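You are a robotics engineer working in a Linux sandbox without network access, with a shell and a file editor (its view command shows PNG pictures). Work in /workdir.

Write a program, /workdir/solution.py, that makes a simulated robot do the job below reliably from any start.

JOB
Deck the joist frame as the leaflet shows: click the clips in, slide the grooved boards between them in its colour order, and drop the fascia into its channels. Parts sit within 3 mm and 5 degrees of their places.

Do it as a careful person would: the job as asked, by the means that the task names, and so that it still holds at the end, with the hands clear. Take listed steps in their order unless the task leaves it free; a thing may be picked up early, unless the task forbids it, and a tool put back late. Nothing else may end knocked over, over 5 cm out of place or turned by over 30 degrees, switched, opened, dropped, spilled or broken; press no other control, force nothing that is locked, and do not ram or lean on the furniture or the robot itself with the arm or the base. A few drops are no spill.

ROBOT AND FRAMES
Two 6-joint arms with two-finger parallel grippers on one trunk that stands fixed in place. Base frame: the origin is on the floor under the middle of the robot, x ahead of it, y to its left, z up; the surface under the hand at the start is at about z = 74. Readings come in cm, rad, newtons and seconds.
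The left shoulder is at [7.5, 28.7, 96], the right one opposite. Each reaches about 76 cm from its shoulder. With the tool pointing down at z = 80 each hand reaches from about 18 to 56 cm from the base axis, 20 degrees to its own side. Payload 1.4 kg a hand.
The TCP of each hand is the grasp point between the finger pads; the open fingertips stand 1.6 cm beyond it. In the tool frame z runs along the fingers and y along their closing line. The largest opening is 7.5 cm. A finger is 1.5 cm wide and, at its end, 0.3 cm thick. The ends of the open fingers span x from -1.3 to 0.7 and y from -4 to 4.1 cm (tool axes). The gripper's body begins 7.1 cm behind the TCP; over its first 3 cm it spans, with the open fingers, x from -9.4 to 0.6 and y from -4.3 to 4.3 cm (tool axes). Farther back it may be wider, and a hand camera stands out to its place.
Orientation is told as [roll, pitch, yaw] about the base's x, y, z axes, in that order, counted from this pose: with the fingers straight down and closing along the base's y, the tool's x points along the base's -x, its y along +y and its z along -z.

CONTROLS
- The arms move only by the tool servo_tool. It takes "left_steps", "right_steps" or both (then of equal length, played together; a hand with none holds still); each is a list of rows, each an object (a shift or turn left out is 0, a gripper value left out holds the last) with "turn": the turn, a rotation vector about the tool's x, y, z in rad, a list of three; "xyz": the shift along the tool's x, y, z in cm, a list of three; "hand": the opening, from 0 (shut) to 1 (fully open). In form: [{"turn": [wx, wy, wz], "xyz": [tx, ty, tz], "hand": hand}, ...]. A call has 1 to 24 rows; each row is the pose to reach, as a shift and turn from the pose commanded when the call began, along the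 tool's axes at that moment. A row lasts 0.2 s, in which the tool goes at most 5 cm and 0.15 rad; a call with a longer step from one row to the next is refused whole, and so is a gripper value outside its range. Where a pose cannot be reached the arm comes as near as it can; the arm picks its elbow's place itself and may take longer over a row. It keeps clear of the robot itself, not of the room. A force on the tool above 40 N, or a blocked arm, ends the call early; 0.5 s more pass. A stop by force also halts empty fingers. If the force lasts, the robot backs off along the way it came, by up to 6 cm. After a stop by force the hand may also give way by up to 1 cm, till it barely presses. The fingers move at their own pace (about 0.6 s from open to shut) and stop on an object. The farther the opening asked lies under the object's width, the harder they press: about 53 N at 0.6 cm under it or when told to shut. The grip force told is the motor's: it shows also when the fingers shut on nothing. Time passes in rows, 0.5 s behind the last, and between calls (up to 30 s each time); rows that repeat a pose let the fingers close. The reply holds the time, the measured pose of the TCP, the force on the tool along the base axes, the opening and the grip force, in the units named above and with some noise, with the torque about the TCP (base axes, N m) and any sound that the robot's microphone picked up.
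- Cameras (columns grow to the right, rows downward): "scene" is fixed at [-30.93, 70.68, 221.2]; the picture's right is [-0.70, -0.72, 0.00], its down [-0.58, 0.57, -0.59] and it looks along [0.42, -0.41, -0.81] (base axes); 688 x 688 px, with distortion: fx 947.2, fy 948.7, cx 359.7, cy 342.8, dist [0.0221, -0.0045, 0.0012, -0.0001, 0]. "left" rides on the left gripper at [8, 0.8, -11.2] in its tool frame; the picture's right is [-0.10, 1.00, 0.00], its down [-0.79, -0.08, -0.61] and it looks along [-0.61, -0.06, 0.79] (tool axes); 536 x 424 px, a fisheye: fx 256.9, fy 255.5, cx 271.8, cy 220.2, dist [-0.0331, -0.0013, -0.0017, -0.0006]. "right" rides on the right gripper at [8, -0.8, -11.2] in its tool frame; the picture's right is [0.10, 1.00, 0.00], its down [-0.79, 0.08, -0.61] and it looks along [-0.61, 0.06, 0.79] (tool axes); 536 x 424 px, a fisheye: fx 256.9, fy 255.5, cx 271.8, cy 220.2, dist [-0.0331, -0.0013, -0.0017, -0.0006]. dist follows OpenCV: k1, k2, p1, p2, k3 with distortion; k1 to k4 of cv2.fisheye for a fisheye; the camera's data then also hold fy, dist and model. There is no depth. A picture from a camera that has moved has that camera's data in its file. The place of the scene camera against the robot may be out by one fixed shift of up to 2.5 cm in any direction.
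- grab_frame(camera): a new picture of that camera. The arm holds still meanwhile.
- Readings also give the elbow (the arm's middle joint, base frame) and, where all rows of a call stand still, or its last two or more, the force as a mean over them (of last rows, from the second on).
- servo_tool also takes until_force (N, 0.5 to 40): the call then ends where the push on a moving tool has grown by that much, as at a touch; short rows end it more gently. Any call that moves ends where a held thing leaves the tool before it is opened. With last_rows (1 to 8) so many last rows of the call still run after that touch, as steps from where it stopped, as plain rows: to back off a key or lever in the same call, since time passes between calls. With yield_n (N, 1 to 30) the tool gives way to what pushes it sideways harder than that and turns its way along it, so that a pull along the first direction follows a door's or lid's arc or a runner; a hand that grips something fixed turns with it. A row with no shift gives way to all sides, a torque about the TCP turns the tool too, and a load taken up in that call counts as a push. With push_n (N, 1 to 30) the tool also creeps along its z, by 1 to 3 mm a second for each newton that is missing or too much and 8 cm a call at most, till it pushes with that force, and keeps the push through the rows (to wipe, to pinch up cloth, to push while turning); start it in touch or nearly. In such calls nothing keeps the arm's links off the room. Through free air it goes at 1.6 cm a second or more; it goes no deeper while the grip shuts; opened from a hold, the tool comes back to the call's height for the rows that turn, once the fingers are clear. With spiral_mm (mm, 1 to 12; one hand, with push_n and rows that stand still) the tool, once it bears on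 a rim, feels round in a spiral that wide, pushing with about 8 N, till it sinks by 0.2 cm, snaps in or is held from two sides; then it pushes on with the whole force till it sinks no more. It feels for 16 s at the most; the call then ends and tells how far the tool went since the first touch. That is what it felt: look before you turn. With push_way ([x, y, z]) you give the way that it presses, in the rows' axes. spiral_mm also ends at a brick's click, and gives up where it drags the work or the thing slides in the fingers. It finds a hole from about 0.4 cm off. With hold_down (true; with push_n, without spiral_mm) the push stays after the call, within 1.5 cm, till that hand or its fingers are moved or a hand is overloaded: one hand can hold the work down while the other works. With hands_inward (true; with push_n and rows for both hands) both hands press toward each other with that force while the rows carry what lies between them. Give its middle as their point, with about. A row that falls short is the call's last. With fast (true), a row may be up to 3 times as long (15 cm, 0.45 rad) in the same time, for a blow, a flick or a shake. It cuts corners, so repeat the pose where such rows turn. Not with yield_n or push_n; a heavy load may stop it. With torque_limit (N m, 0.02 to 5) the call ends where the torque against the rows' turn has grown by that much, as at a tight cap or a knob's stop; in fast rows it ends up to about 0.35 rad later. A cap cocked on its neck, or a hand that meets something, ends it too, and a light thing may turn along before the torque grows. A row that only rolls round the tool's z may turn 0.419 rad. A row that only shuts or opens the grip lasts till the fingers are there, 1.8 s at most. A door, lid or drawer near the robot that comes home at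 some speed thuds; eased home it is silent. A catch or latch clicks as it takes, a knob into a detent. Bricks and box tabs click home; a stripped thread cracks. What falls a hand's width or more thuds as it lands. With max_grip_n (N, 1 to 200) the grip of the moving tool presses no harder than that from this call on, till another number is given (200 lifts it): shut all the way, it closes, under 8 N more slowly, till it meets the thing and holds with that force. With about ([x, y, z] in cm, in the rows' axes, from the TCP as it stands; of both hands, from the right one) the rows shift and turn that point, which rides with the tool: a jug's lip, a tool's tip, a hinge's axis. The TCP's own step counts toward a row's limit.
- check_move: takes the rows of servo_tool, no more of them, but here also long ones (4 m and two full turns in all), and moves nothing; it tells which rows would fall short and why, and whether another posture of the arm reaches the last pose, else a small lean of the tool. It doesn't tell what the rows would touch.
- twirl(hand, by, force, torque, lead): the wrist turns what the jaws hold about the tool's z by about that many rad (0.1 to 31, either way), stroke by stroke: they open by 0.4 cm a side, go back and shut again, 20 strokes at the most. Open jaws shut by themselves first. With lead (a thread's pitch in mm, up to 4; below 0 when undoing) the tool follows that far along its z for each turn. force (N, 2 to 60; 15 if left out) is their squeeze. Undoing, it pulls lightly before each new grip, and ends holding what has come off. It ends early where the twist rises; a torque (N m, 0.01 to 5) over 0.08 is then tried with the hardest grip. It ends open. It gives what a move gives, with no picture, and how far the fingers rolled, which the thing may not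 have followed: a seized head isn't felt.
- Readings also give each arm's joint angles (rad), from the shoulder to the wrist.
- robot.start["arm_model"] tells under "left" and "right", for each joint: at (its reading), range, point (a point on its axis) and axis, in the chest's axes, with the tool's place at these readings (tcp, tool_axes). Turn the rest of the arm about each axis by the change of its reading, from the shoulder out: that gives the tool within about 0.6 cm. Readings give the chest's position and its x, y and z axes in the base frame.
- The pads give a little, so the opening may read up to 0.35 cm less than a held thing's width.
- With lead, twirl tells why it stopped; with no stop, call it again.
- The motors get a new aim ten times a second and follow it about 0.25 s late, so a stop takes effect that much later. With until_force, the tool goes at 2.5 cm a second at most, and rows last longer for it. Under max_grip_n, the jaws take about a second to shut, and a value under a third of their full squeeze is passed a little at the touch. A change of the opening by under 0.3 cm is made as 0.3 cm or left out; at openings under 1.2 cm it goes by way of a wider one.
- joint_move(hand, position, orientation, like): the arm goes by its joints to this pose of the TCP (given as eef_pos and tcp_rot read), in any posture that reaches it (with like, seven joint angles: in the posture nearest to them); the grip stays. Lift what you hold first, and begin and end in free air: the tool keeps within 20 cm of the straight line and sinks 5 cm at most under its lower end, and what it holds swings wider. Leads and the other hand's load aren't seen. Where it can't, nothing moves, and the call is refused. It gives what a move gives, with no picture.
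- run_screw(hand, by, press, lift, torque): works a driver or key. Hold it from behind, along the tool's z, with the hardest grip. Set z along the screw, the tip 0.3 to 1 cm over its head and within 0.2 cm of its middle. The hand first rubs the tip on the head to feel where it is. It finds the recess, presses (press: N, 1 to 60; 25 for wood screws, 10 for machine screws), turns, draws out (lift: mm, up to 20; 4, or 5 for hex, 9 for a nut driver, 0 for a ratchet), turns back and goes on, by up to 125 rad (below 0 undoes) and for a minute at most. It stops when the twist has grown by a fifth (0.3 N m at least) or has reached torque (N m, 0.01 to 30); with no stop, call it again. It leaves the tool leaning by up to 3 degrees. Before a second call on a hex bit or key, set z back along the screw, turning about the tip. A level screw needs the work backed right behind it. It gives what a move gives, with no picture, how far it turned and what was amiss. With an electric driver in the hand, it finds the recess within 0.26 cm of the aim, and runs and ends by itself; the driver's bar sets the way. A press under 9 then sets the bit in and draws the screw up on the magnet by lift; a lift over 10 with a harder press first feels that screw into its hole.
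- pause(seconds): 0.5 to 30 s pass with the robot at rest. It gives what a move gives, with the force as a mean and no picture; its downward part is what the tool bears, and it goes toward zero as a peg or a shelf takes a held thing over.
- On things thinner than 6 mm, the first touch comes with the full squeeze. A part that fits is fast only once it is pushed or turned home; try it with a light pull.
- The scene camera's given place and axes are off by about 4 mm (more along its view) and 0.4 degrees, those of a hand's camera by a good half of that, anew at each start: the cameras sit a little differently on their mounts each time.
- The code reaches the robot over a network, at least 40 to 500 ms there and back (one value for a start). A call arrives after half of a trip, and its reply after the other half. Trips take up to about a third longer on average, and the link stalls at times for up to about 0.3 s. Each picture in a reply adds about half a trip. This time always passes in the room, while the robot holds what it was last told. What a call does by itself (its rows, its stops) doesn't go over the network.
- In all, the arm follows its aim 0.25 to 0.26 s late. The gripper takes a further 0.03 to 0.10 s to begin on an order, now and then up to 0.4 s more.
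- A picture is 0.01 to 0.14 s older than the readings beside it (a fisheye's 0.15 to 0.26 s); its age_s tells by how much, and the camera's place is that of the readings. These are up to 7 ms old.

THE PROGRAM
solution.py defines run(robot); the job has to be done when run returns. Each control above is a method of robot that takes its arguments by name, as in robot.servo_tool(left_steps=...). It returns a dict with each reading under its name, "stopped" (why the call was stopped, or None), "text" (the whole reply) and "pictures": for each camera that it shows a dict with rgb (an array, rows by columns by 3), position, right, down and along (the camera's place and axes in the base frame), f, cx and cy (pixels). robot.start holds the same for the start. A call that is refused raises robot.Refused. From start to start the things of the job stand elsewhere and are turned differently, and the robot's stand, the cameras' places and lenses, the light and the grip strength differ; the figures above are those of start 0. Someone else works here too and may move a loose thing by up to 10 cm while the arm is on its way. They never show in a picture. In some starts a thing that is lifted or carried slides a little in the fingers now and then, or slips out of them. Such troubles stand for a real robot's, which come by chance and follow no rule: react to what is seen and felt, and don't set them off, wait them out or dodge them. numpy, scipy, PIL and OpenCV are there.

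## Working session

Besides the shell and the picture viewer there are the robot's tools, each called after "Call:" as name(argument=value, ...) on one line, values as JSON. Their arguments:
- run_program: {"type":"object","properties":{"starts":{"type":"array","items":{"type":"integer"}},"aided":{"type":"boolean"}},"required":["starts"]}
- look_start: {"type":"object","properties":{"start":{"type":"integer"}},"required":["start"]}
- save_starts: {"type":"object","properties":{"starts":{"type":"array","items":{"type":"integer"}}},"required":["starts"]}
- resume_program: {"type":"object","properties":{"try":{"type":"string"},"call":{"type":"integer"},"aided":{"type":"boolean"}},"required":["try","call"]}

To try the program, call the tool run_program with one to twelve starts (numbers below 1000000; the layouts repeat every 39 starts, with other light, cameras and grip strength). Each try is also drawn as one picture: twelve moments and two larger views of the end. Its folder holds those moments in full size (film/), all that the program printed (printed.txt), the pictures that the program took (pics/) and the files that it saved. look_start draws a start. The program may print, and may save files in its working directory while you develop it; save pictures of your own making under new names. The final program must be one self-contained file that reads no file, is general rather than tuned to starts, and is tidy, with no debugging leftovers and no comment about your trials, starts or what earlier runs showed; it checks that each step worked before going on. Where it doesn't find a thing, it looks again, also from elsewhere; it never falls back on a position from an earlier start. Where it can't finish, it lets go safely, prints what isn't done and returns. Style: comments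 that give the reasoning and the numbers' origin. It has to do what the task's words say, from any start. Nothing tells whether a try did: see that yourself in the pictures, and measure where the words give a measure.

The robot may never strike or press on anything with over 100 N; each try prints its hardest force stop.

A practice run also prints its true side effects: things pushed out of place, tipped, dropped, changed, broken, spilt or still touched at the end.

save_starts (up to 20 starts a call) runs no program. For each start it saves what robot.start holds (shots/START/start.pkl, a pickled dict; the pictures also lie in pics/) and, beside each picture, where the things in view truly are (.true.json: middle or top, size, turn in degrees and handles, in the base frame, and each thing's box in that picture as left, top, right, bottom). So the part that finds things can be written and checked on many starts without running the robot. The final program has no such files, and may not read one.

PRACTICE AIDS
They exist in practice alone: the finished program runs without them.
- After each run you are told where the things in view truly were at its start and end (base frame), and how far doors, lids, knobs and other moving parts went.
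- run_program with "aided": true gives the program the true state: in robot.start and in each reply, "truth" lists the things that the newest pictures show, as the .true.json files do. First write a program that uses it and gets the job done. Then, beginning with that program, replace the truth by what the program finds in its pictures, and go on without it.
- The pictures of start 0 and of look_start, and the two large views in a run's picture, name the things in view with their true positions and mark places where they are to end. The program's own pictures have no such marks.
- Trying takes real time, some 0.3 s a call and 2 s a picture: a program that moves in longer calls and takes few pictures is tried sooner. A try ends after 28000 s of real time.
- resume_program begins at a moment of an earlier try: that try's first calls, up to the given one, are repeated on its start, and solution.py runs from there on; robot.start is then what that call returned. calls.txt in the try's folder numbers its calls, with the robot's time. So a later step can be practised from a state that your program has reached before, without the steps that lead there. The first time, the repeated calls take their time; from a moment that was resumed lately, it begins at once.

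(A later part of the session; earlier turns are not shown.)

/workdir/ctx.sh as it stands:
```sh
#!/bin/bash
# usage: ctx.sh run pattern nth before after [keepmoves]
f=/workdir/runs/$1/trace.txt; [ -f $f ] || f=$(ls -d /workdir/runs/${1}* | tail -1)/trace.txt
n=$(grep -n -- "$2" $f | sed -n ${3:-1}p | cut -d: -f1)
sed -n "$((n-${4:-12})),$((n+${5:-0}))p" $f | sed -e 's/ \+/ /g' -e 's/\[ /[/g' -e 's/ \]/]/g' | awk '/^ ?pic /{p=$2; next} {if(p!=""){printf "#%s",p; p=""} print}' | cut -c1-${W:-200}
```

Call:
run_program(starts=[200,201,202,203,204,205,206,207,208,209,210,211], aided=true)

```text
start 200: the program ran to its end; ended at 763 s after 421 calls; force stops 0; side effects: none; picture: runs/050_start200/film.png
truly, at the start (base frame, cm): grey grooved board middle [46.1, 33.2, 75.2], turned -94.0 degrees; beige grooved board middle [55.3, 44.5, 75.2], turned -87.0 degrees; red grooved board middle [26.1, 31.7, 75.2], turned -4.0 degrees; white fascia board middle [25.0, -5.5, 77.7], turned -88.0 degrees; black deck clip middle [42.3, -11.9, 76.6], turned -130.0 degrees; black deck clip middle [39.9, -14.8, 76.6], turned -130.0 degrees; black deck clip middle [37.4, -17.7, 76.6], turned -130.0 degrees; black deck clip middle [35.0, -20.6, 76.6], turned -130.0 degrees; black deck clip middle [46.1, -15.1, 76.6], turned -130.0 degrees; black deck clip middle [43.7, -18.0, 76.6], turned -130.0 degrees; black deck clip middle [41.3, -20.9, 76.6], turned -130.0 degrees; black deck clip middle [38.9, -23.8, 76.6], turned -130.0 degrees; clip holder middle [40.6, -17.8, 75.0], turned -130.0 degrees; deck leaflet middle [70.0, -3.3, 87.3], turned -85.0 degrees
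truly, at the end (base frame, cm): grey grooved board middle [43.2, 16.4, 80.2], turned -90.0 degrees; beige grooved board middle [43.3, 10.0, 80.2], turned -90.0 degrees; red grooved board middle [43.3, 3.7, 80.2], turned -90.0 degrees; white fascia board middle [33.7, 10.0, 77.7], turned -90.0 degrees; black deck clip middle [48.2, 19.6, 79.6], turned -90.0 degrees; black deck clip middle [48.2, 0.4, 79.6], turned -90.0 degrees; black deck clip middle [38.2, 19.6, 79.6], turned -90.0 degrees; black deck clip middle [38.2, 13.2, 79.6], turned -89.0 degrees; black deck clip middle [38.2, 6.8, 79.6], turned -90.0 degrees; black deck clip middle [38.2, 0.4, 79.6], turned -89.0 degrees; clip holder middle [40.1, -17.8, 75.0], turned -129.0 degrees; folded blue t-shirt middle [34.7, -55.2, 77.1], turned -89.0 degrees; folded blue t-shirt middle [35.0, -54.8, 75.0], turned -91.0 degrees; orange border piece middle [37.2, 58.9, 75.1], turned -1.0 degrees
! rim
! rim
! back out beige board [-6.05 -0.28 -1.31]
! push again 0.15099625605381028
! []
 128 pics 807s

start 201: the program ran to its end; ended at 723 s after 378 calls; force stops 0; side effects: none; picture: runs/050_start201/film.png
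truly, at the start (base frame, cm): grey grooved board middle [45.6, 21.7, 75.2], turned -78.0 degrees; beige grooved board middle [56.5, 31.6, 75.2], turned -92.0 degrees; red grooved board middle [26.8, 21.3, 75.2], turned -25.0 degrees; white fascia board middle [28.1, -26.2, 77.7], turned -101.0 degrees; black deck clip middle [43.1, -25.7, 76.6], turned -76.0 degrees; black deck clip middle [44.1, -29.3, 76.6], turned -76.0 degrees; black deck clip middle [45.0, -33.0, 76.6], turned -76.0 degrees; black deck clip middle [45.9, -36.7, 76.6], turned -76.0 degrees; black deck clip middle [47.9, -24.4, 76.6], turned -76.0 degrees; black deck clip middle [48.9, -28.1, 76.6], turned -76.0 degrees; black deck clip middle [49.8, -31.8, 76.6], turned -76.0 degrees; black deck clip middle [50.8, -35.5, 76.6], turned -76.0 degrees; folded blue t-shirt middle [34.7, -65.2, 77.1], turned -89.0 degrees; folded blue t-shirt middle [35.0, -64.8, 75.0], turned -91.0 degrees; clip holder middle [46.9, -30.6, 75.0], turned -76.0 degrees
truly, at the end (base frame, cm): grey grooved board middle [43.3, 6.5, 80.2], turned -90.0 degrees; beige grooved board middle [43.2, 0.0, 80.2], turned -90.0 degrees; red grooved board middle [43.2, -6.4, 80.2], turned -90.0 degrees; white fascia board middle [33.7, 0.1, 77.7], turned -90.0 degrees; black deck clip middle [48.2, 3.2, 79.6], turned -90.0 degrees; black deck clip middle [48.2, 9.6, 79.6], turned -90.0 degrees; black deck clip middle [48.2, -3.2, 79.6], turned -90.0 degrees; black deck clip middle [48.2, -9.6, 79.6], turned -90.0 degrees; black deck clip middle [38.2, 9.6, 79.6], turned -90.0 degrees; black deck clip middle [38.2, 3.2, 79.6], turned -90.0 degrees; black deck clip middle [38.2, -3.2, 79.6], turned -90.0 degrees; black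 deck clip middle [38.2, -9.6, 79.6], turned -90.0 degrees; clip holder middle [46.3, -30.6, 75.0], turned -75.0 degrees; orange border piece middle [37.2, 48.9, 75.1], turned -1.0 degrees; brown border piece middle [37.2, 55.5, 75.1], turned 1.0 degrees; orange border piece middle [53.2, 48.9, 75.1], turned -1.0 degrees
! rim
! rim
! rim
! rim
! rim
! 376.1 373.1 the grey board has been moved
! back out red board [-6.19 -0.21  1.24]
! []
 122 pics 756s

start 202: the program ran to its end; ended at 1003 s after 515 calls; force stops 0; side effects: none; picture: runs/050_start202/film.png
truly, at the start (base frame, cm): grey grooved board middle [64.2, 30.3, 75.2], turned -96.0 degrees; beige grooved board middle [53.3, 44.6, 75.2], turned 33.0 degrees; red grooved board middle [32.0, 35.9, 75.2], turned 8.0 degrees; white fascia board middle [36.0, -9.5, 77.7], turned -85.0 degrees; black deck clip middle [48.8, -14.7, 76.6], turned -95.0 degrees; black deck clip middle [48.5, -18.5, 76.6], turned -95.0 degrees; black deck clip middle [48.2, -22.3, 76.6], turned -95.0 degrees; black deck clip middle [47.9, -26.1, 76.6], turned -95.0 degrees; black deck clip middle [53.8, -15.1, 76.6], turned -95.0 degrees; black deck clip middle [53.5, -18.9, 76.6], turned -95.0 degrees; black deck clip middle [53.2, -22.7, 76.6], turned -95.0 degrees; black deck clip middle [52.9, -26.5, 76.6], turned -95.0 degrees; folded blue t-shirt middle [44.8, -55.2, 77.1], turned -89.0 degrees; folded blue t-shirt middle [45.1, -54.8, 75.0], turned -91.0 degrees; clip holder middle [50.9, -20.6, 75.0], turned -95.0 degrees
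truly, at the end (base frame, cm): grey grooved board middle [53.3, 16.4, 80.2], turned -90.0 degrees; beige grooved board middle [53.3, 10.0, 80.2], turned 90.0 degrees; red grooved board middle [53.3, 3.6, 80.2], turned 90.0 degrees; white fascia board middle [43.7, 10.1, 77.7], turned -90.0 degrees; black deck clip middle [58.2, 19.6, 79.6], turned -90.0 degrees; black deck clip middle [58.2, 13.2, 79.6], turned -89.0 degrees; black deck clip middle [58.2, 0.4, 79.6], turned -89.0 degrees; black deck clip middle [48.2, 19.6, 79.6], turned -90.0 degrees; black deck clip middle [48.2, 13.2, 79.6], turned -90.0 degrees; black deck clip middle [48.2, 0.4, 79.6], turned -90.0 degrees; black deck clip middle [58.2, 6.8, 79.6], turned -89.0 degrees; clip holder middle [50.2, -20.6, 75.0], turned -94.0 degrees; folded blue t-shirt middle [44.8, -55.2, 77.1], turned -89.0 degrees; folded blue t-shirt middle [45.1, -54.8, 75.0], turned -91.0 degrees; orange border piece middle [47.2, 58.9, 75.1], turned -1.0 degrees
! rim
! rim
! 833.6 826.2 the red board is not where it was
! []
 155 pics 979s

start 203: the program ran to its end; ended at 747 s after 425 calls; force stops 0; side effects: none; picture: runs/050_start203/film.png
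truly, at the start (base frame, cm): grey grooved board middle [60.9, 27.0, 75.2], turned -79.0 degrees; beige grooved board middle [57.8, 39.8, 75.2], turned -91.0 degrees; red grooved board middle [38.9, 31.4, 75.2], turned 140.0 degrees; white fascia board middle [35.5, -16.6, 77.7], turned -109.0 degrees; black deck clip middle [45.3, -18.3, 76.6], turned -88.0 degrees; black deck clip middle [45.4, -22.1, 76.6], turned -88.0 degrees; black deck clip middle [45.5, -25.9, 76.6], turned -88.0 degrees; black deck clip middle [45.6, -29.7, 76.6], turned -88.0 degrees; black deck clip middle [50.3, -18.2, 76.6], turned -88.0 degrees; black deck clip middle [50.4, -22.0, 76.6], turned -88.0 degrees; black deck clip middle [50.5, -25.8, 76.6], turned -88.0 degrees; black deck clip middle [50.6, -29.6, 76.6], turned -88.0 degrees; folded blue t-shirt middle [44.8, -60.2, 77.1], turned -89.0 degrees; folded blue t-shirt middle [45.1, -59.8, 75.0], turned -91.0 degrees; clip holder middle [48.0, -24.0, 75.0], turned -88.0 degrees
truly, at the end (base frame, cm): grey grooved board middle [53.2, 11.4, 80.2], turned -90.0 degrees; beige grooved board middle [53.3, 5.0, 80.2], turned -90.0 degrees; red grooved board middle [53.3, -1.3, 80.2], turned 90.0 degrees; white fascia board middle [43.8, 5.1, 77.7], turned -90.0 degrees; black deck clip middle [58.2, 14.6, 79.6], turned -90.0 degrees; black deck clip middle [58.2, 8.2, 79.6], turned -90.0 degrees; black deck clip middle [58.2, -4.6, 79.6], turned -91.0 degrees; black deck clip middle [58.2, 1.8, 79.6], turned -91.0 degrees; black deck clip middle [48.2, 14.6, 79.6], turned -89.0 degrees; black deck clip middle [48.2, 8.2, 79.6], turned -91.0 degrees; black deck clip middle [48.2, 1.8, 79.6], turned -90.0 degrees; black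 deck clip middle [48.2, -4.6, 79.6], turned -91.0 degrees; clip holder middle [47.0, -24.1, 75.0], turned -89.0 degrees; orange border piece middle [47.2, 53.9, 75.1], turned -1.0 degrees; folded blue t-shirt middle [44.8, -60.2, 77.1], turned -89.0 degrees; folded blue t-shirt middle [45.1, -59.8, 75.0], turned -91.0 degrees
! rim
! []
 129 pics 775s

start 204: the program ran to its end; ended at 898 s after 448 calls; force stops 0; side effects: none; picture: runs/050_start204/film.png
truly, at the start (base frame, cm): grey grooved board middle [49.5, 36.5, 75.2], turned -71.0 degrees; beige grooved board middle [49.6, 50.0, 75.2], turned -93.0 degrees; red grooved board middle [29.5, 42.3, 75.2], turned -18.0 degrees; white fascia board middle [29.9, -3.2, 77.7], turned -103.0 degrees; black deck clip middle [42.5, -11.9, 76.6], turned -61.0 degrees; black deck clip middle [44.3, -15.3, 76.6], turned -61.0 degrees; black deck clip middle [46.1, -18.6, 76.6], turned -61.0 degrees; black deck clip middle [47.9, -22.0, 76.6], turned -61.0 degrees; black deck clip middle [46.9, -9.5, 76.6], turned -61.0 degrees; black deck clip middle [48.7, -12.9, 76.6], turned -61.0 degrees; black deck clip middle [50.5, -16.2, 76.6], turned -61.0 degrees; black deck clip middle [52.3, -19.6, 76.6], turned -61.0 degrees; folded blue t-shirt middle [39.7, -50.2, 77.1], turned -89.0 degrees; folded blue t-shirt middle [40.0, -49.8, 75.0], turned -91.0 degrees; clip holder middle [47.4, -15.8, 75.0], turned -61.0 degrees
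truly, at the end (base frame, cm): grey grooved board middle [48.3, 21.4, 80.2], turned -90.0 degrees; beige grooved board middle [48.2, 15.1, 80.2], turned -90.0 degrees; red grooved board middle [48.3, 8.6, 80.2], turned -90.0 degrees; white fascia board middle [38.8, 15.1, 77.7], turned -90.0 degrees; black deck clip middle [53.2, 24.6, 79.6], turned -90.0 degrees; black deck clip middle [53.2, 18.2, 79.6], turned -90.0 degrees; black deck clip middle [53.2, 11.8, 79.6], turned -91.0 degrees; black deck clip middle [53.2, 5.4, 79.6], turned -90.0 degrees; black deck clip middle [43.2, 24.6, 79.6], turned -90.0 degrees; black deck clip middle [43.2, 18.2, 79.6], turned -90.0 degrees; black deck clip middle [43.2, 11.8, 79.6], turned -89.0 degrees; black deck clip middle [43.2, 5.4, 79.6], turned -90.0 degrees; clip holder middle [46.6, -16.0, 75.0], turned -61.0 degrees; folded blue t-shirt middle [39.7, -50.2, 77.1], turned -89.0 degrees; folded blue t-shirt middle [40.0, -49.8, 75.0], turned -91.0 degrees
! rim
! []
 136 pics 881s

start 205: the program ran to its end; ended at 1026 s after 480 calls; force stops 0; side effects: none; picture: runs/050_start205/film.png
truly, at the start (base frame, cm): grey grooved board middle [63.1, 26.1, 75.2], turned -89.0 degrees; beige grooved board middle [64.3, 37.8, 75.2], turned -87.0 degrees; red grooved board middle [42.9, 31.8, 75.2], turned 172.0 degrees; white fascia board middle [34.9, -22.7, 77.7], turned -86.0 degrees; black deck clip middle [46.3, -18.6, 76.6], turned -71.0 degrees; black deck clip middle [47.6, -22.2, 76.6], turned -71.0 degrees; black deck clip middle [48.8, -25.8, 76.6], turned -71.0 degrees; black deck clip middle [50.0, -29.4, 76.6], turned -71.0 degrees; black deck clip middle [51.0,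 -17.0, 76.6], turned -71.0 degrees; black deck clip middle [52.3, -20.6, 76.6], turned -71.0 degrees; black deck clip middle [53.5, -24.2, 76.6], turned -71.0 degrees; black deck clip middle [54.8, -27.8, 76.6], turned -71.0 degrees; folded blue t-shirt middle [49.7, -60.2, 77.1], turned -89.0 degrees; folded blue t-shirt middle [50.0, -59.8, 75.0], turned -91.0 degrees
truly, at the end (base frame, cm): grey grooved board middle [58.2, 11.4, 80.2], turned -90.0 degrees; beige grooved board middle [58.3, 5.0, 80.2], turned -90.0 degrees; red grooved board middle [58.2, -1.4, 80.2], turned 90.0 degrees; white fascia board middle [48.7, 5.0, 77.7], turned -90.0 degrees; black deck clip middle [63.2, 14.6, 79.6], turned -90.0 degrees; black deck clip middle [63.2, 8.2, 79.6], turned -90.0 degrees; black deck clip middle [63.2, -4.6, 79.6], turned -90.0 degrees; black deck clip middle [53.2, 14.6, 79.6], turned -90.0 degrees; black deck clip middle [53.2, 8.2, 79.6], turned -90.0 degrees; black deck clip middle [53.2, 1.8, 79.6], turned -90.0 degrees; black deck clip middle [53.2, -4.6, 79.6], turned -90.0 degrees; black deck clip middle [63.2, 1.8, 79.6], turned -91.0 degrees; clip holder middle [49.9, -23.4, 75.0], turned -71.0 degrees; orange border piece middle [52.2, 53.9, 75.1], turned -1.0 degrees
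! rim
! []
 144 pics 925s

start 206: the program ran to its end; ended at 889 s after 466 calls; force stops 0; side effects: none; picture: runs/050_start206/film.png
truly, at the start (base frame, cm): grey grooved board middle [63.3, 19.1, 75.2], turned -89.0 degrees; beige grooved board middle [62.1, 28.2, 75.2], turned -77.0 degrees; red grooved board middle [40.1, 16.9, 75.2], turned 21.0 degrees; white fascia board middle [38.3, -32.1, 77.7], turned -67.0 degrees; black deck clip middle [51.4, -29.6, 76.6], turned -89.0 degrees; black deck clip middle [51.5, -33.4, 76.6], turned -89.0 degrees; black deck clip middle [51.6, -37.2, 76.6], turned -89.0 degrees; black deck clip middle [51.7, -41.0, 76.6], turned -89.0 degrees; black deck clip middle [56.4, -29.5, 76.6], turned -89.0 degrees; black deck clip middle [56.5, -33.3, 76.6], turned -89.0 degrees; black deck clip middle [56.6, -37.1, 76.6], turned -89.0 degrees; black deck clip middle [56.7, -40.9, 76.6], turned -89.0 degrees; folded blue t-shirt middle [49.7, -70.2, 77.1], turned -89.0 degrees; folded blue t-shirt middle [50.0, -69.8, 75.0], turned -91.0 degrees
truly, at the end (base frame, cm): grey grooved board middle [58.2, 1.4, 80.2], turned -90.0 degrees; beige grooved board middle [58.3, -5.0, 80.2], turned -90.0 degrees; red grooved board middle [58.2, -11.4, 80.2], turned 90.0 degrees; white fascia board middle [48.7, -5.0, 77.7], turned 90.0 degrees; black deck clip middle [63.2, 4.6, 79.6], turned -90.0 degrees; black deck clip middle [63.2, -1.8, 79.6], turned -91.0 degrees; black deck clip middle [63.2, -14.6, 79.6], turned -91.0 degrees; black deck clip middle [53.2, -14.6, 79.6], turned -91.0 degrees; black deck clip middle [53.2, 4.6, 79.6], turned -90.0 degrees; black deck clip middle [53.2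, -1.8, 79.6], turned -91.0 degrees; clip holder middle [53.4, -35.2, 75.0], turned -88.0 degrees; orange border piece middle [52.2, 43.9, 75.1], turned -1.0 degrees; brown border piece middle [52.2, 50.5, 75.1], turned 1.0 degrees
! rim
! rim
! back out beige board [-6.22 -0.37 -1.07]
! ledge missed [ 3.26 -0.99  1.02]
! push again 1.903534049519438
! push again 0.5994746840509606
! []
 140 pics 872s

start 207: the program ran to its end; ended at 1175 s after 577 calls; force stops 0; side effects: none; picture: runs/050_start207/film.png
truly, at the start (base frame, cm): grey grooved board middle [68.7, 27.1, 75.2], turned -94.0 degrees; beige grooved board middle [59.2, 36.4, 75.2], turned -79.0 degrees; red grooved board middle [34.8, 27.7, 75.2], turned -10.0 degrees; white fascia board middle [40.2, -30.4, 77.7], turned -111.0 degrees; black deck clip middle [50.8, -21.1, 76.6], turned -92.0 degrees; black deck clip middle [50.7, -24.9, 76.6], turned -92.0 degrees; black deck clip middle [50.6, -28.7, 76.6], turned -92.0 degrees; black deck clip middle [50.4, -32.5, 76.6], turned -92.0 degrees; black deck clip middle [55.8, -21.3, 76.6], turned -92.0 degrees; black deck clip middle [55.7, -25.1, 76.6], turned -92.0 degrees; black deck clip middle [55.6, -28.9, 76.6], turned -92.0 degrees; black deck clip middle [55.4, -32.7, 76.6], turned -92.0 degrees; clip holder middle [53.1, -26.9, 75.0], turned -92.0 degrees; folded blue t-shirt middle [44.8, -60.2, 77.1], turned -89.0 degrees; folded blue t-shirt middle [45.1, -59.8, 75.0], turned -91.0 degrees
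truly, at the end (base frame, cm): grey grooved board middle [53.3, 11.5, 80.2], turned -90.0 degrees; beige grooved board middle [53.2, 5.0, 80.2], turned -90.0 degrees; red grooved board middle [53.3, -1.4, 80.2], turned -90.0 degrees; white fascia board middle [43.7, 5.0, 77.7], turned -90.0 degrees; black deck clip middle [48.2, -4.6, 79.6], turned -90.0 degrees; black deck clip middle [48.2, 1.8, 79.6], turned -90.0 degrees; black deck clip middle [48.2, 8.2, 79.6], turned -90.0 degrees; black deck clip middle [58.2, 14.6, 79.6], turned -90.0 degrees; black deck clip middle [58.2, 8.2, 79.6], turned -89.0 degrees; black deck clip middle [58.2, 1.8, 79.6], turned -91.0 degrees; black deck clip middle [58.2, -4.6, 79.6], turned -90.0 degrees; black deck clip middle [48.2, 14.6, 79.6], turned -90.0 degrees; clip holder middle [52.5, -26.9, 75.0], turned -92.0 degrees; orange border piece middle [47.2, 53.9, 75.1], turned -1.0 degrees; folded blue t-shirt middle [44.8, -60.2, 77.1], turned -89.0 degrees; folded blue t-shirt middle [45.1, -59.8, 75.0], turned -91.0 degrees
! rim
! rim
! rim
! rim
! rim
! rim
! back out grey board [-6.09 -0.12 -1.02]
! ledge missed [ 3.14 -0.19 -0.26]
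! guide in 4.98320529431866 0.2523209340448167
! guide in 4.335026911959808 0.22457291069571372
! guide in 4.343435296081347 0.2564754489096348
! []
 171 pics 1075s

start 208: the program ran to its end; ended at 691 s after 352 calls; force stops 0; side effects: none; picture: runs/050_start208/film.png
truly, at the start (base frame, cm): grey grooved board middle [50.6, 25.6, 75.2], turned -83.0 degrees; beige grooved board middle [59.9, 35.3, 75.2], turned 99.0 degrees; red grooved board middle [29.4, 20.9, 75.2], turned 29.0 degrees; white fascia board middle [28.3, -20.7, 77.7], turned -98.0 degrees; black deck clip middle [45.2, -15.1, 76.6], turned -127.0 degrees; black deck clip middle [42.9, -18.1, 76.6], turned -127.0 degrees; black deck clip middle [40.6, -21.2, 76.6], turned -127.0 degrees; black deck clip middle [38.4, -24.2, 76.6], turned -127.0 degrees; black deck clip middle [49.2, -18.1, 76.6], turned -127.0 degrees; black deck clip middle [46.9, -21.1, 76.6], turned -127.0 degrees; black deck clip middle [44.7, -24.2, 76.6], turned -127.0 degrees; black deck clip middle [42.4, -27.2, 76.6], turned -127.0 degrees; clip holder middle [43.8, -21.2, 75.0], turned -127.0 degrees
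truly, at the end (base frame, cm): grey grooved board middle [48.3, 11.3, 80.2], turned -90.0 degrees; beige grooved board middle [48.2, 5.0, 80.2], turned 90.0 degrees; red grooved board middle [48.3, -1.4, 80.2], turned 90.0 degrees; white fascia board middle [38.7, 5.1, 77.7], turned -90.0 degrees; black deck clip middle [53.2, 14.6, 79.6], turned -89.0 degrees; black deck clip middle [53.2, -4.6, 79.6], turned -90.0 degrees; black deck clip middle [43.2, 8.2, 79.6], turned -90.0 degrees; black deck clip middle [53.2, 8.2, 79.6], turned -90.0 degrees; black deck clip middle [43.2, 14.6, 79.6], turned -90.0 degrees; black deck clip middle [43.2, 1.8, 79.6], turned -90.0 degrees; black deck clip middle [43.2, -4.6, 79.6], turned -90.0 degrees; clip holder middle [43.5, -21.1, 75.0], turned -127.0 degrees; orange border piece middle [42.2, 53.9, 75.1], turned -1.0 degrees; folded blue t-shirt middle [39.7, -60.2, 77.1], turned -89.0 degrees; folded blue t-shirt middle [40.0, -59.8, 75.0], turned -91.0 degrees; brown border piece middle [42.2, 60.5, 75.1], turned 1.0 degrees
! []
 109 pics 703s

start 209: the program ran to its end; ended at 1070 s after 475 calls; force stops 0; side effects: none; picture: runs/050_start209/film.png
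truly, at the start (base frame, cm): grey grooved board middle [45.2, 26.1, 75.2], turned -90.0 degrees; beige grooved board middle [57.8, 35.4, 75.2], turned -102.0 degrees; red grooved board middle [27.1, 19.8, 75.2], turned 11.0 degrees; white fascia board middle [20.4, -14.8, 77.7], turned -87.0 degrees; black deck clip middle [40.1, -14.4, 76.6], turned -104.0 degrees; black deck clip middle [39.2, -18.1, 76.6], turned -104.0 degrees; black deck clip middle [38.3, -21.8, 76.6], turned -104.0 degrees; black deck clip middle [37.4, -25.5, 76.6], turned -104.0 degrees; black deck clip middle [44.9, -15.6, 76.6], turned -104.0 degrees; black deck clip middle [44.0, -19.3, 76.6], turned -104.0 degrees; black deck clip middle [43.1, -23.0, 76.6], turned -104.0 degrees; black deck clip middle [42.3, -26.7, 76.6], turned -104.0 degrees; clip holder middle [41.2, -20.5, 75.0], turned -104.0 degrees
truly, at the end (base frame, cm): grey grooved board middle [43.2, 11.4, 80.2], turned -90.0 degrees; beige grooved board middle [43.3, 5.0, 80.2], turned -90.0 degrees; red grooved board middle [43.3, -1.4, 80.2], turned 90.0 degrees; white fascia board middle [33.7, 4.9, 77.7], turned -90.0 degrees; black deck clip middle [48.2, 14.6, 79.6], turned -89.0 degrees; black deck clip middle [48.2, 8.2, 79.6], turned -90.0 degrees; black deck clip middle [48.2, 1.8, 79.6], turned -90.0 degrees; black deck clip middle [48.2, -4.6, 79.6], turned -91.0 degrees; black deck clip middle [38.2, 14.6, 79.6], turned -90.0 degrees; black deck clip middle [38.2, 8.2, 79.6], turned -90.0 degrees; black deck clip middle [38.2, 1.8, 79.6], turned -88.0 degrees; black deck clip middle [38.2, -4.6, 79.6], turned -91.0 degrees; clip holder middle [40.5, -20.6, 75.0], turned -104.0 degrees; orange border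 piece middle [37.2, 53.9, 75.1], turned -1.0 degrees; folded blue t-shirt middle [34.7, -60.2, 77.1], turned -89.0 degrees; folded blue t-shirt middle [35.0, -59.8, 75.0], turned -91.0 degrees
! rim
! back out beige board [-5.77  0.06 -0.12]
! 605.1 ['heard: pop']
! back out beige board [ 3.58 -0.06  0.57]
! 615.9 558.9 a clip has come unclicked
! back out beige board [-5.85  0.11 -0.46]
! []
 145 pics 974s

start 210: the program ran to its end; ended at 885 s after 457 calls; force stops 0; side effects: none; picture: runs/050_start210/film.png
truly, at the start (base frame, cm): grey grooved board middle [52.3, 16.8, 75.2], turned -98.0 degrees; beige grooved board middle [52.1, 29.4, 75.2], turned -89.0 degrees; red grooved board middle [25.5, 16.5, 75.2], turned -30.0 degrees; white fascia board middle [20.8, -22.6, 77.7], turned -100.0 degrees; black deck clip middle [33.6, -28.5, 76.6], turned -63.0 degrees; black deck clip middle [35.3, -31.9, 76.6], turned -63.0 degrees; black deck clip middle [37.0, -35.3, 76.6], turned -63.0 degrees; black deck clip middle [38.7, -38.7, 76.6], turned -63.0 degrees; black deck clip middle [38.0, -26.3, 76.6], turned -63.0 degrees; black deck clip middle [39.7, -29.7, 76.6], turned -63.0 degrees; black deck clip middle [41.5, -33.0, 76.6], turned -63.0 degrees; black deck clip middle [43.2, -36.4, 76.6], turned -63.0 degrees; clip holder middle [38.4, -32.5, 75.0], turned -63.0 degrees; deck leaflet middle [66.4, -14.4, 87.3], turned -98.0 degrees
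truly, at the end (base frame, cm): grey grooved board middle [43.3, 1.4, 80.2], turned -90.0 degrees; beige grooved board middle [43.2, -5.0, 80.2], turned -90.0 degrees; red grooved board middle [43.2, -11.4, 80.2], turned -90.0 degrees; white fascia board middle [33.7, -5.0, 77.7], turned -90.0 degrees; black deck clip middle [48.2, 4.6, 79.6], turned -90.0 degrees; black deck clip middle [48.2, -1.8, 79.6], turned -90.0 degrees; black deck clip middle [48.2, -8.2, 79.6], turned -90.0 degrees; black deck clip middle [48.2, -14.6, 79.6], turned -89.0 degrees; black deck clip middle [38.2, 4.6, 79.6], turned -90.0 degrees; black deck clip middle [38.2, -1.8, 79.6], turned -90.0 degrees; black deck clip middle [38.2, -8.2, 79.6], turned -90.0 degrees; black deck clip middle [38.2, -14.6, 79.6], turned -90.0 degrees; clip holder middle [38.0, -32.6, 75.0], turned -62.0 degrees; orange border piece middle [37.2, 43.9, 75.1], turned -1.0 degrees; brown border piece middle [37.2, 50.5, 75.1], turned 1.0 degrees; orange border piece middle [53.2, 43.9, 75.1], turned -1.0 degrees
! rim
! 559.4 564.0 the red board is not where it was
! 606.6 577.1 the fingers do not get astride the red board
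! 650.4 668.5 the fingers do not get astride the red board
! guide in 4.681825770719508 0.2341264637335172
! []
 139 pics 874s

start 211: the program ran to its end; ended at 713 s after 362 calls; force stops 0; side effects: none; picture: runs/050_start211/film.png
truly, at the start (base frame, cm): grey grooved board middle [65.9, 17.6, 75.2], turned -80.0 degrees; beige grooved board middle [57.1, 28.8, 75.2], turned -91.0 degrees; red grooved board middle [36.0, 13.6, 75.2], turned 161.0 degrees; white fascia board middle [32.4, -34.8, 77.7], turned -88.0 degrees; black deck clip middle [41.5, -30.0, 76.6], turned -56.0 degrees; black deck clip middle [43.7, -33.2, 76.6], turned -56.0 degrees; black deck clip middle [45.8, -36.3, 76.6], turned -56.0 degrees; black deck clip middle [47.9, -39.5, 76.6], turned -56.0 degrees; black deck clip middle [45.7, -27.2, 76.6], turned -56.0 degrees; black deck clip middle [47.8, -30.4, 76.6], turned -56.0 degrees; black deck clip middle [49.9, -33.5, 76.6], turned -56.0 degrees; black deck clip middle [52.1, -36.7, 76.6], turned -56.0 degrees; folded blue t-shirt middle [44.7, -70.2, 77.1], turned -89.0 degrees; folded blue t-shirt middle [45.0, -69.8, 75.0], turned -91.0 degrees; clip holder middle [46.8, -33.3, 75.0], turned -56.0 degrees
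truly, at the end (base frame, cm): grey grooved board middle [53.2, 1.4, 80.2], turned -90.0 degrees; beige grooved board middle [53.3, -5.0, 80.2], turned -90.0 degrees; red grooved board middle [53.2, -11.4, 80.2], turned 90.0 degrees; white fascia board middle [43.7, -4.9, 77.7], turned 90.0 degrees; black deck clip middle [58.2, -1.8, 79.6], turned -91.0 degrees; black deck clip middle [58.2, -8.2, 79.6], turned -91.0 degrees; black deck clip middle [58.2, -14.6, 79.6], turned -90.0 degrees; black deck clip middle [48.2, 4.6, 79.6], turned -90.0 degrees; black deck clip middle [48.2, -1.8, 79.6], turned -90.0 degrees; black deck clip middle [48.2, -8.2, 79.6], turned -90.0 degrees; black deck clip middle [58.2, 4.6, 79.6], turned -91.0 degrees; black deck clip middle [48.2, -14.6, 79.6], turned -91.0 degrees; clip holder middle [46.1, -33.3, 75.0], turned -56.0 degrees; orange border piece middle [47.2, 43.9, 75.1], turned -1.0 degrees; brown border piece middle [47.2, 50.5, 75.1], turned 1.0 degrees; brown border piece middle [47.2, 57.1, 75.1], turned 1.0 degrees
! []
 110 pics 729s
```

```bash
cd /workdir; ls shots | wc -l; for s in 210; do grep -n -E "Setback|FETCH|RELOC|DRAG|spotted red" runs/050_start$s/trace.txt | sed -e 's/ \+/ /g' | cut -c1-170| head -20; done; W=220 ./ctx.sh 050_start210 "do not get astride" 1 10 0; W=220 ./ctx.sh 050_start210 "do not get astride" 3 10 0
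```

```text
42
25:spotted red board [25.68 16.45 76.5 ] [ 0. 0. 60.6]
407:RELOCATE fascia right 3 1.7170550891744103 [-18. -27. 2.5] [ 0. 0. 90.]
430:FETCH grey board left 0 (2.2, 0) (np.float64(6.45575518773239), 0)
543:FETCH beige board left 0 (2.2, 0) (np.float64(5.872104781492337), 0)
650:FETCH red board right 0 (np.float64(5.855285908864478), 0) (np.float64(7.19299934934939), 0)
655:Setback: the red board is not where it was.
690:spotted red board [21.25 19.77 76.5 ] [ 0. 0. 66.13]
691:RELOCATE red board left 4 3.642180111161146 [-18. 21. -2.5] [ 0. 0. -90.]
703:Setback: the fingers do not get astride the red board.
716:DRAG left 0.8613724699212637 [21.62 19.33 78.16] [ 0. 15. -60.] [ 3.46 -2. 0. ]
736:spotted red board [25.13 17.51 76.5 ] [ 0. 0. 67.09]
737:FETCH red board right 0 (np.float64(5.304478613149705), 0) (np.float64(7.2715210932303735), 0)
754:Setback: the fingers do not get astride the red board.
766:RELOCATE red board left 4 3.1135044760536905 [-18. 21. -2.5] [ 0. 0. -90.]
789:FETCH red board right 0 (2.2, 180) (np.float64(7.602241501985486), 0)
928:FETCH fascia right 3 (0.0, 0) (0.0, 0)
 l t=599.2 n=13 at [24.37 26.32 82.61] lag [0.3 0.16 0.4] F [0.1 -0.1 1.2] gap 6.85/0 
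#98 red board 1.00/134 moved [-0.02 0.18 -0.61] [0.55 -0.64 -0.02]
 at [21.36 19.93 76.5] [0. 0. -113.88] twist [1.46 -0.95 -0.42]
 l t=601.5 n=6 at [24.2 26.27 79.02] lag [0.32 0.13 0.21] F [-0.9 0.3 0.6] gap 6.85/0 
#99 red board 1.00/134 moved [0.02 -0.05 0.01] [0.22 -0.02 0.01]
 at [21.27 19.95 76.5] [0. 0. -113.87] twist [1.56 -0.76 -0.42]
 l t=602.8 n=4 at [24.19 26.33 78.83] lag [0.42 0.12 2.83] F [0.1 -0.7 0.3] gap 6.85/0 ["left hand out of reach, approached as far as the arm can: row 1 (row 1: the arm would meet the robot's body; short by 0.4 cm and 0.
 l t=606.6 n=7 at [24.04 26.42 83.38] lag [-0.14 0.08 -0.45] F [-0.6 -0.2 0.3] gap 6.85/0 
Setback: the fingers do not get astride the red board.
 r t=658.6 n=5 at [22.77 11.62 80.64] lag [0.54 -0.45 1.87] F [-0.4 -1.9 0.] gap 6.88/0 ["right hand out of reach, approached as far as the arm can: row 3 (row 3: the arm would meet the robot's body; short by 1.3 cm and 
#105 red board 1.00/112 moved [-0. 0.14 -0.02] [0.67 0.07 0.15]
 at [25.06 18.09 76.5] [0. 0. 66.96] twist [-3.32 -1.63 -3.03]
 r t=661.6 n=3 at [22.85 11.56 80.55] lag [0.3 -0.65 1.45] F [-0.2 -1.5 -1.2] gap 6.88/0 ["right hand out of reach, approached as far as the arm can: row 1 (row 1: the arm would meet the robot's body; short by 0.7 cm and
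#106 red board 1.00/111 moved [-0.01 0.03 0.] [-0.01 -0.03 -0.08]
 at [25.02 18.09 76.5] [0. 0. 66.87] twist [-3.35 -1.61 -3.03]
 r t=664.6 n=6 at [22.9 11.56 80.45] lag [0.39 -0.64 4.35] F [-3.3 -4.5 0.3] gap 6.88/0 ["right hand out of reach, approached as far as the arm can: row 1 (row 1: the arm would meet the robot's body; short by 0.4 cm and 
 r t=668.5 n=7 at [22.86 11.57 84.58] lag [0.01 -0.05 -0.89] F [0.2 0.9 -0.9] gap 6.88/0 
Setback: the fingers do not get astride the red board.
```

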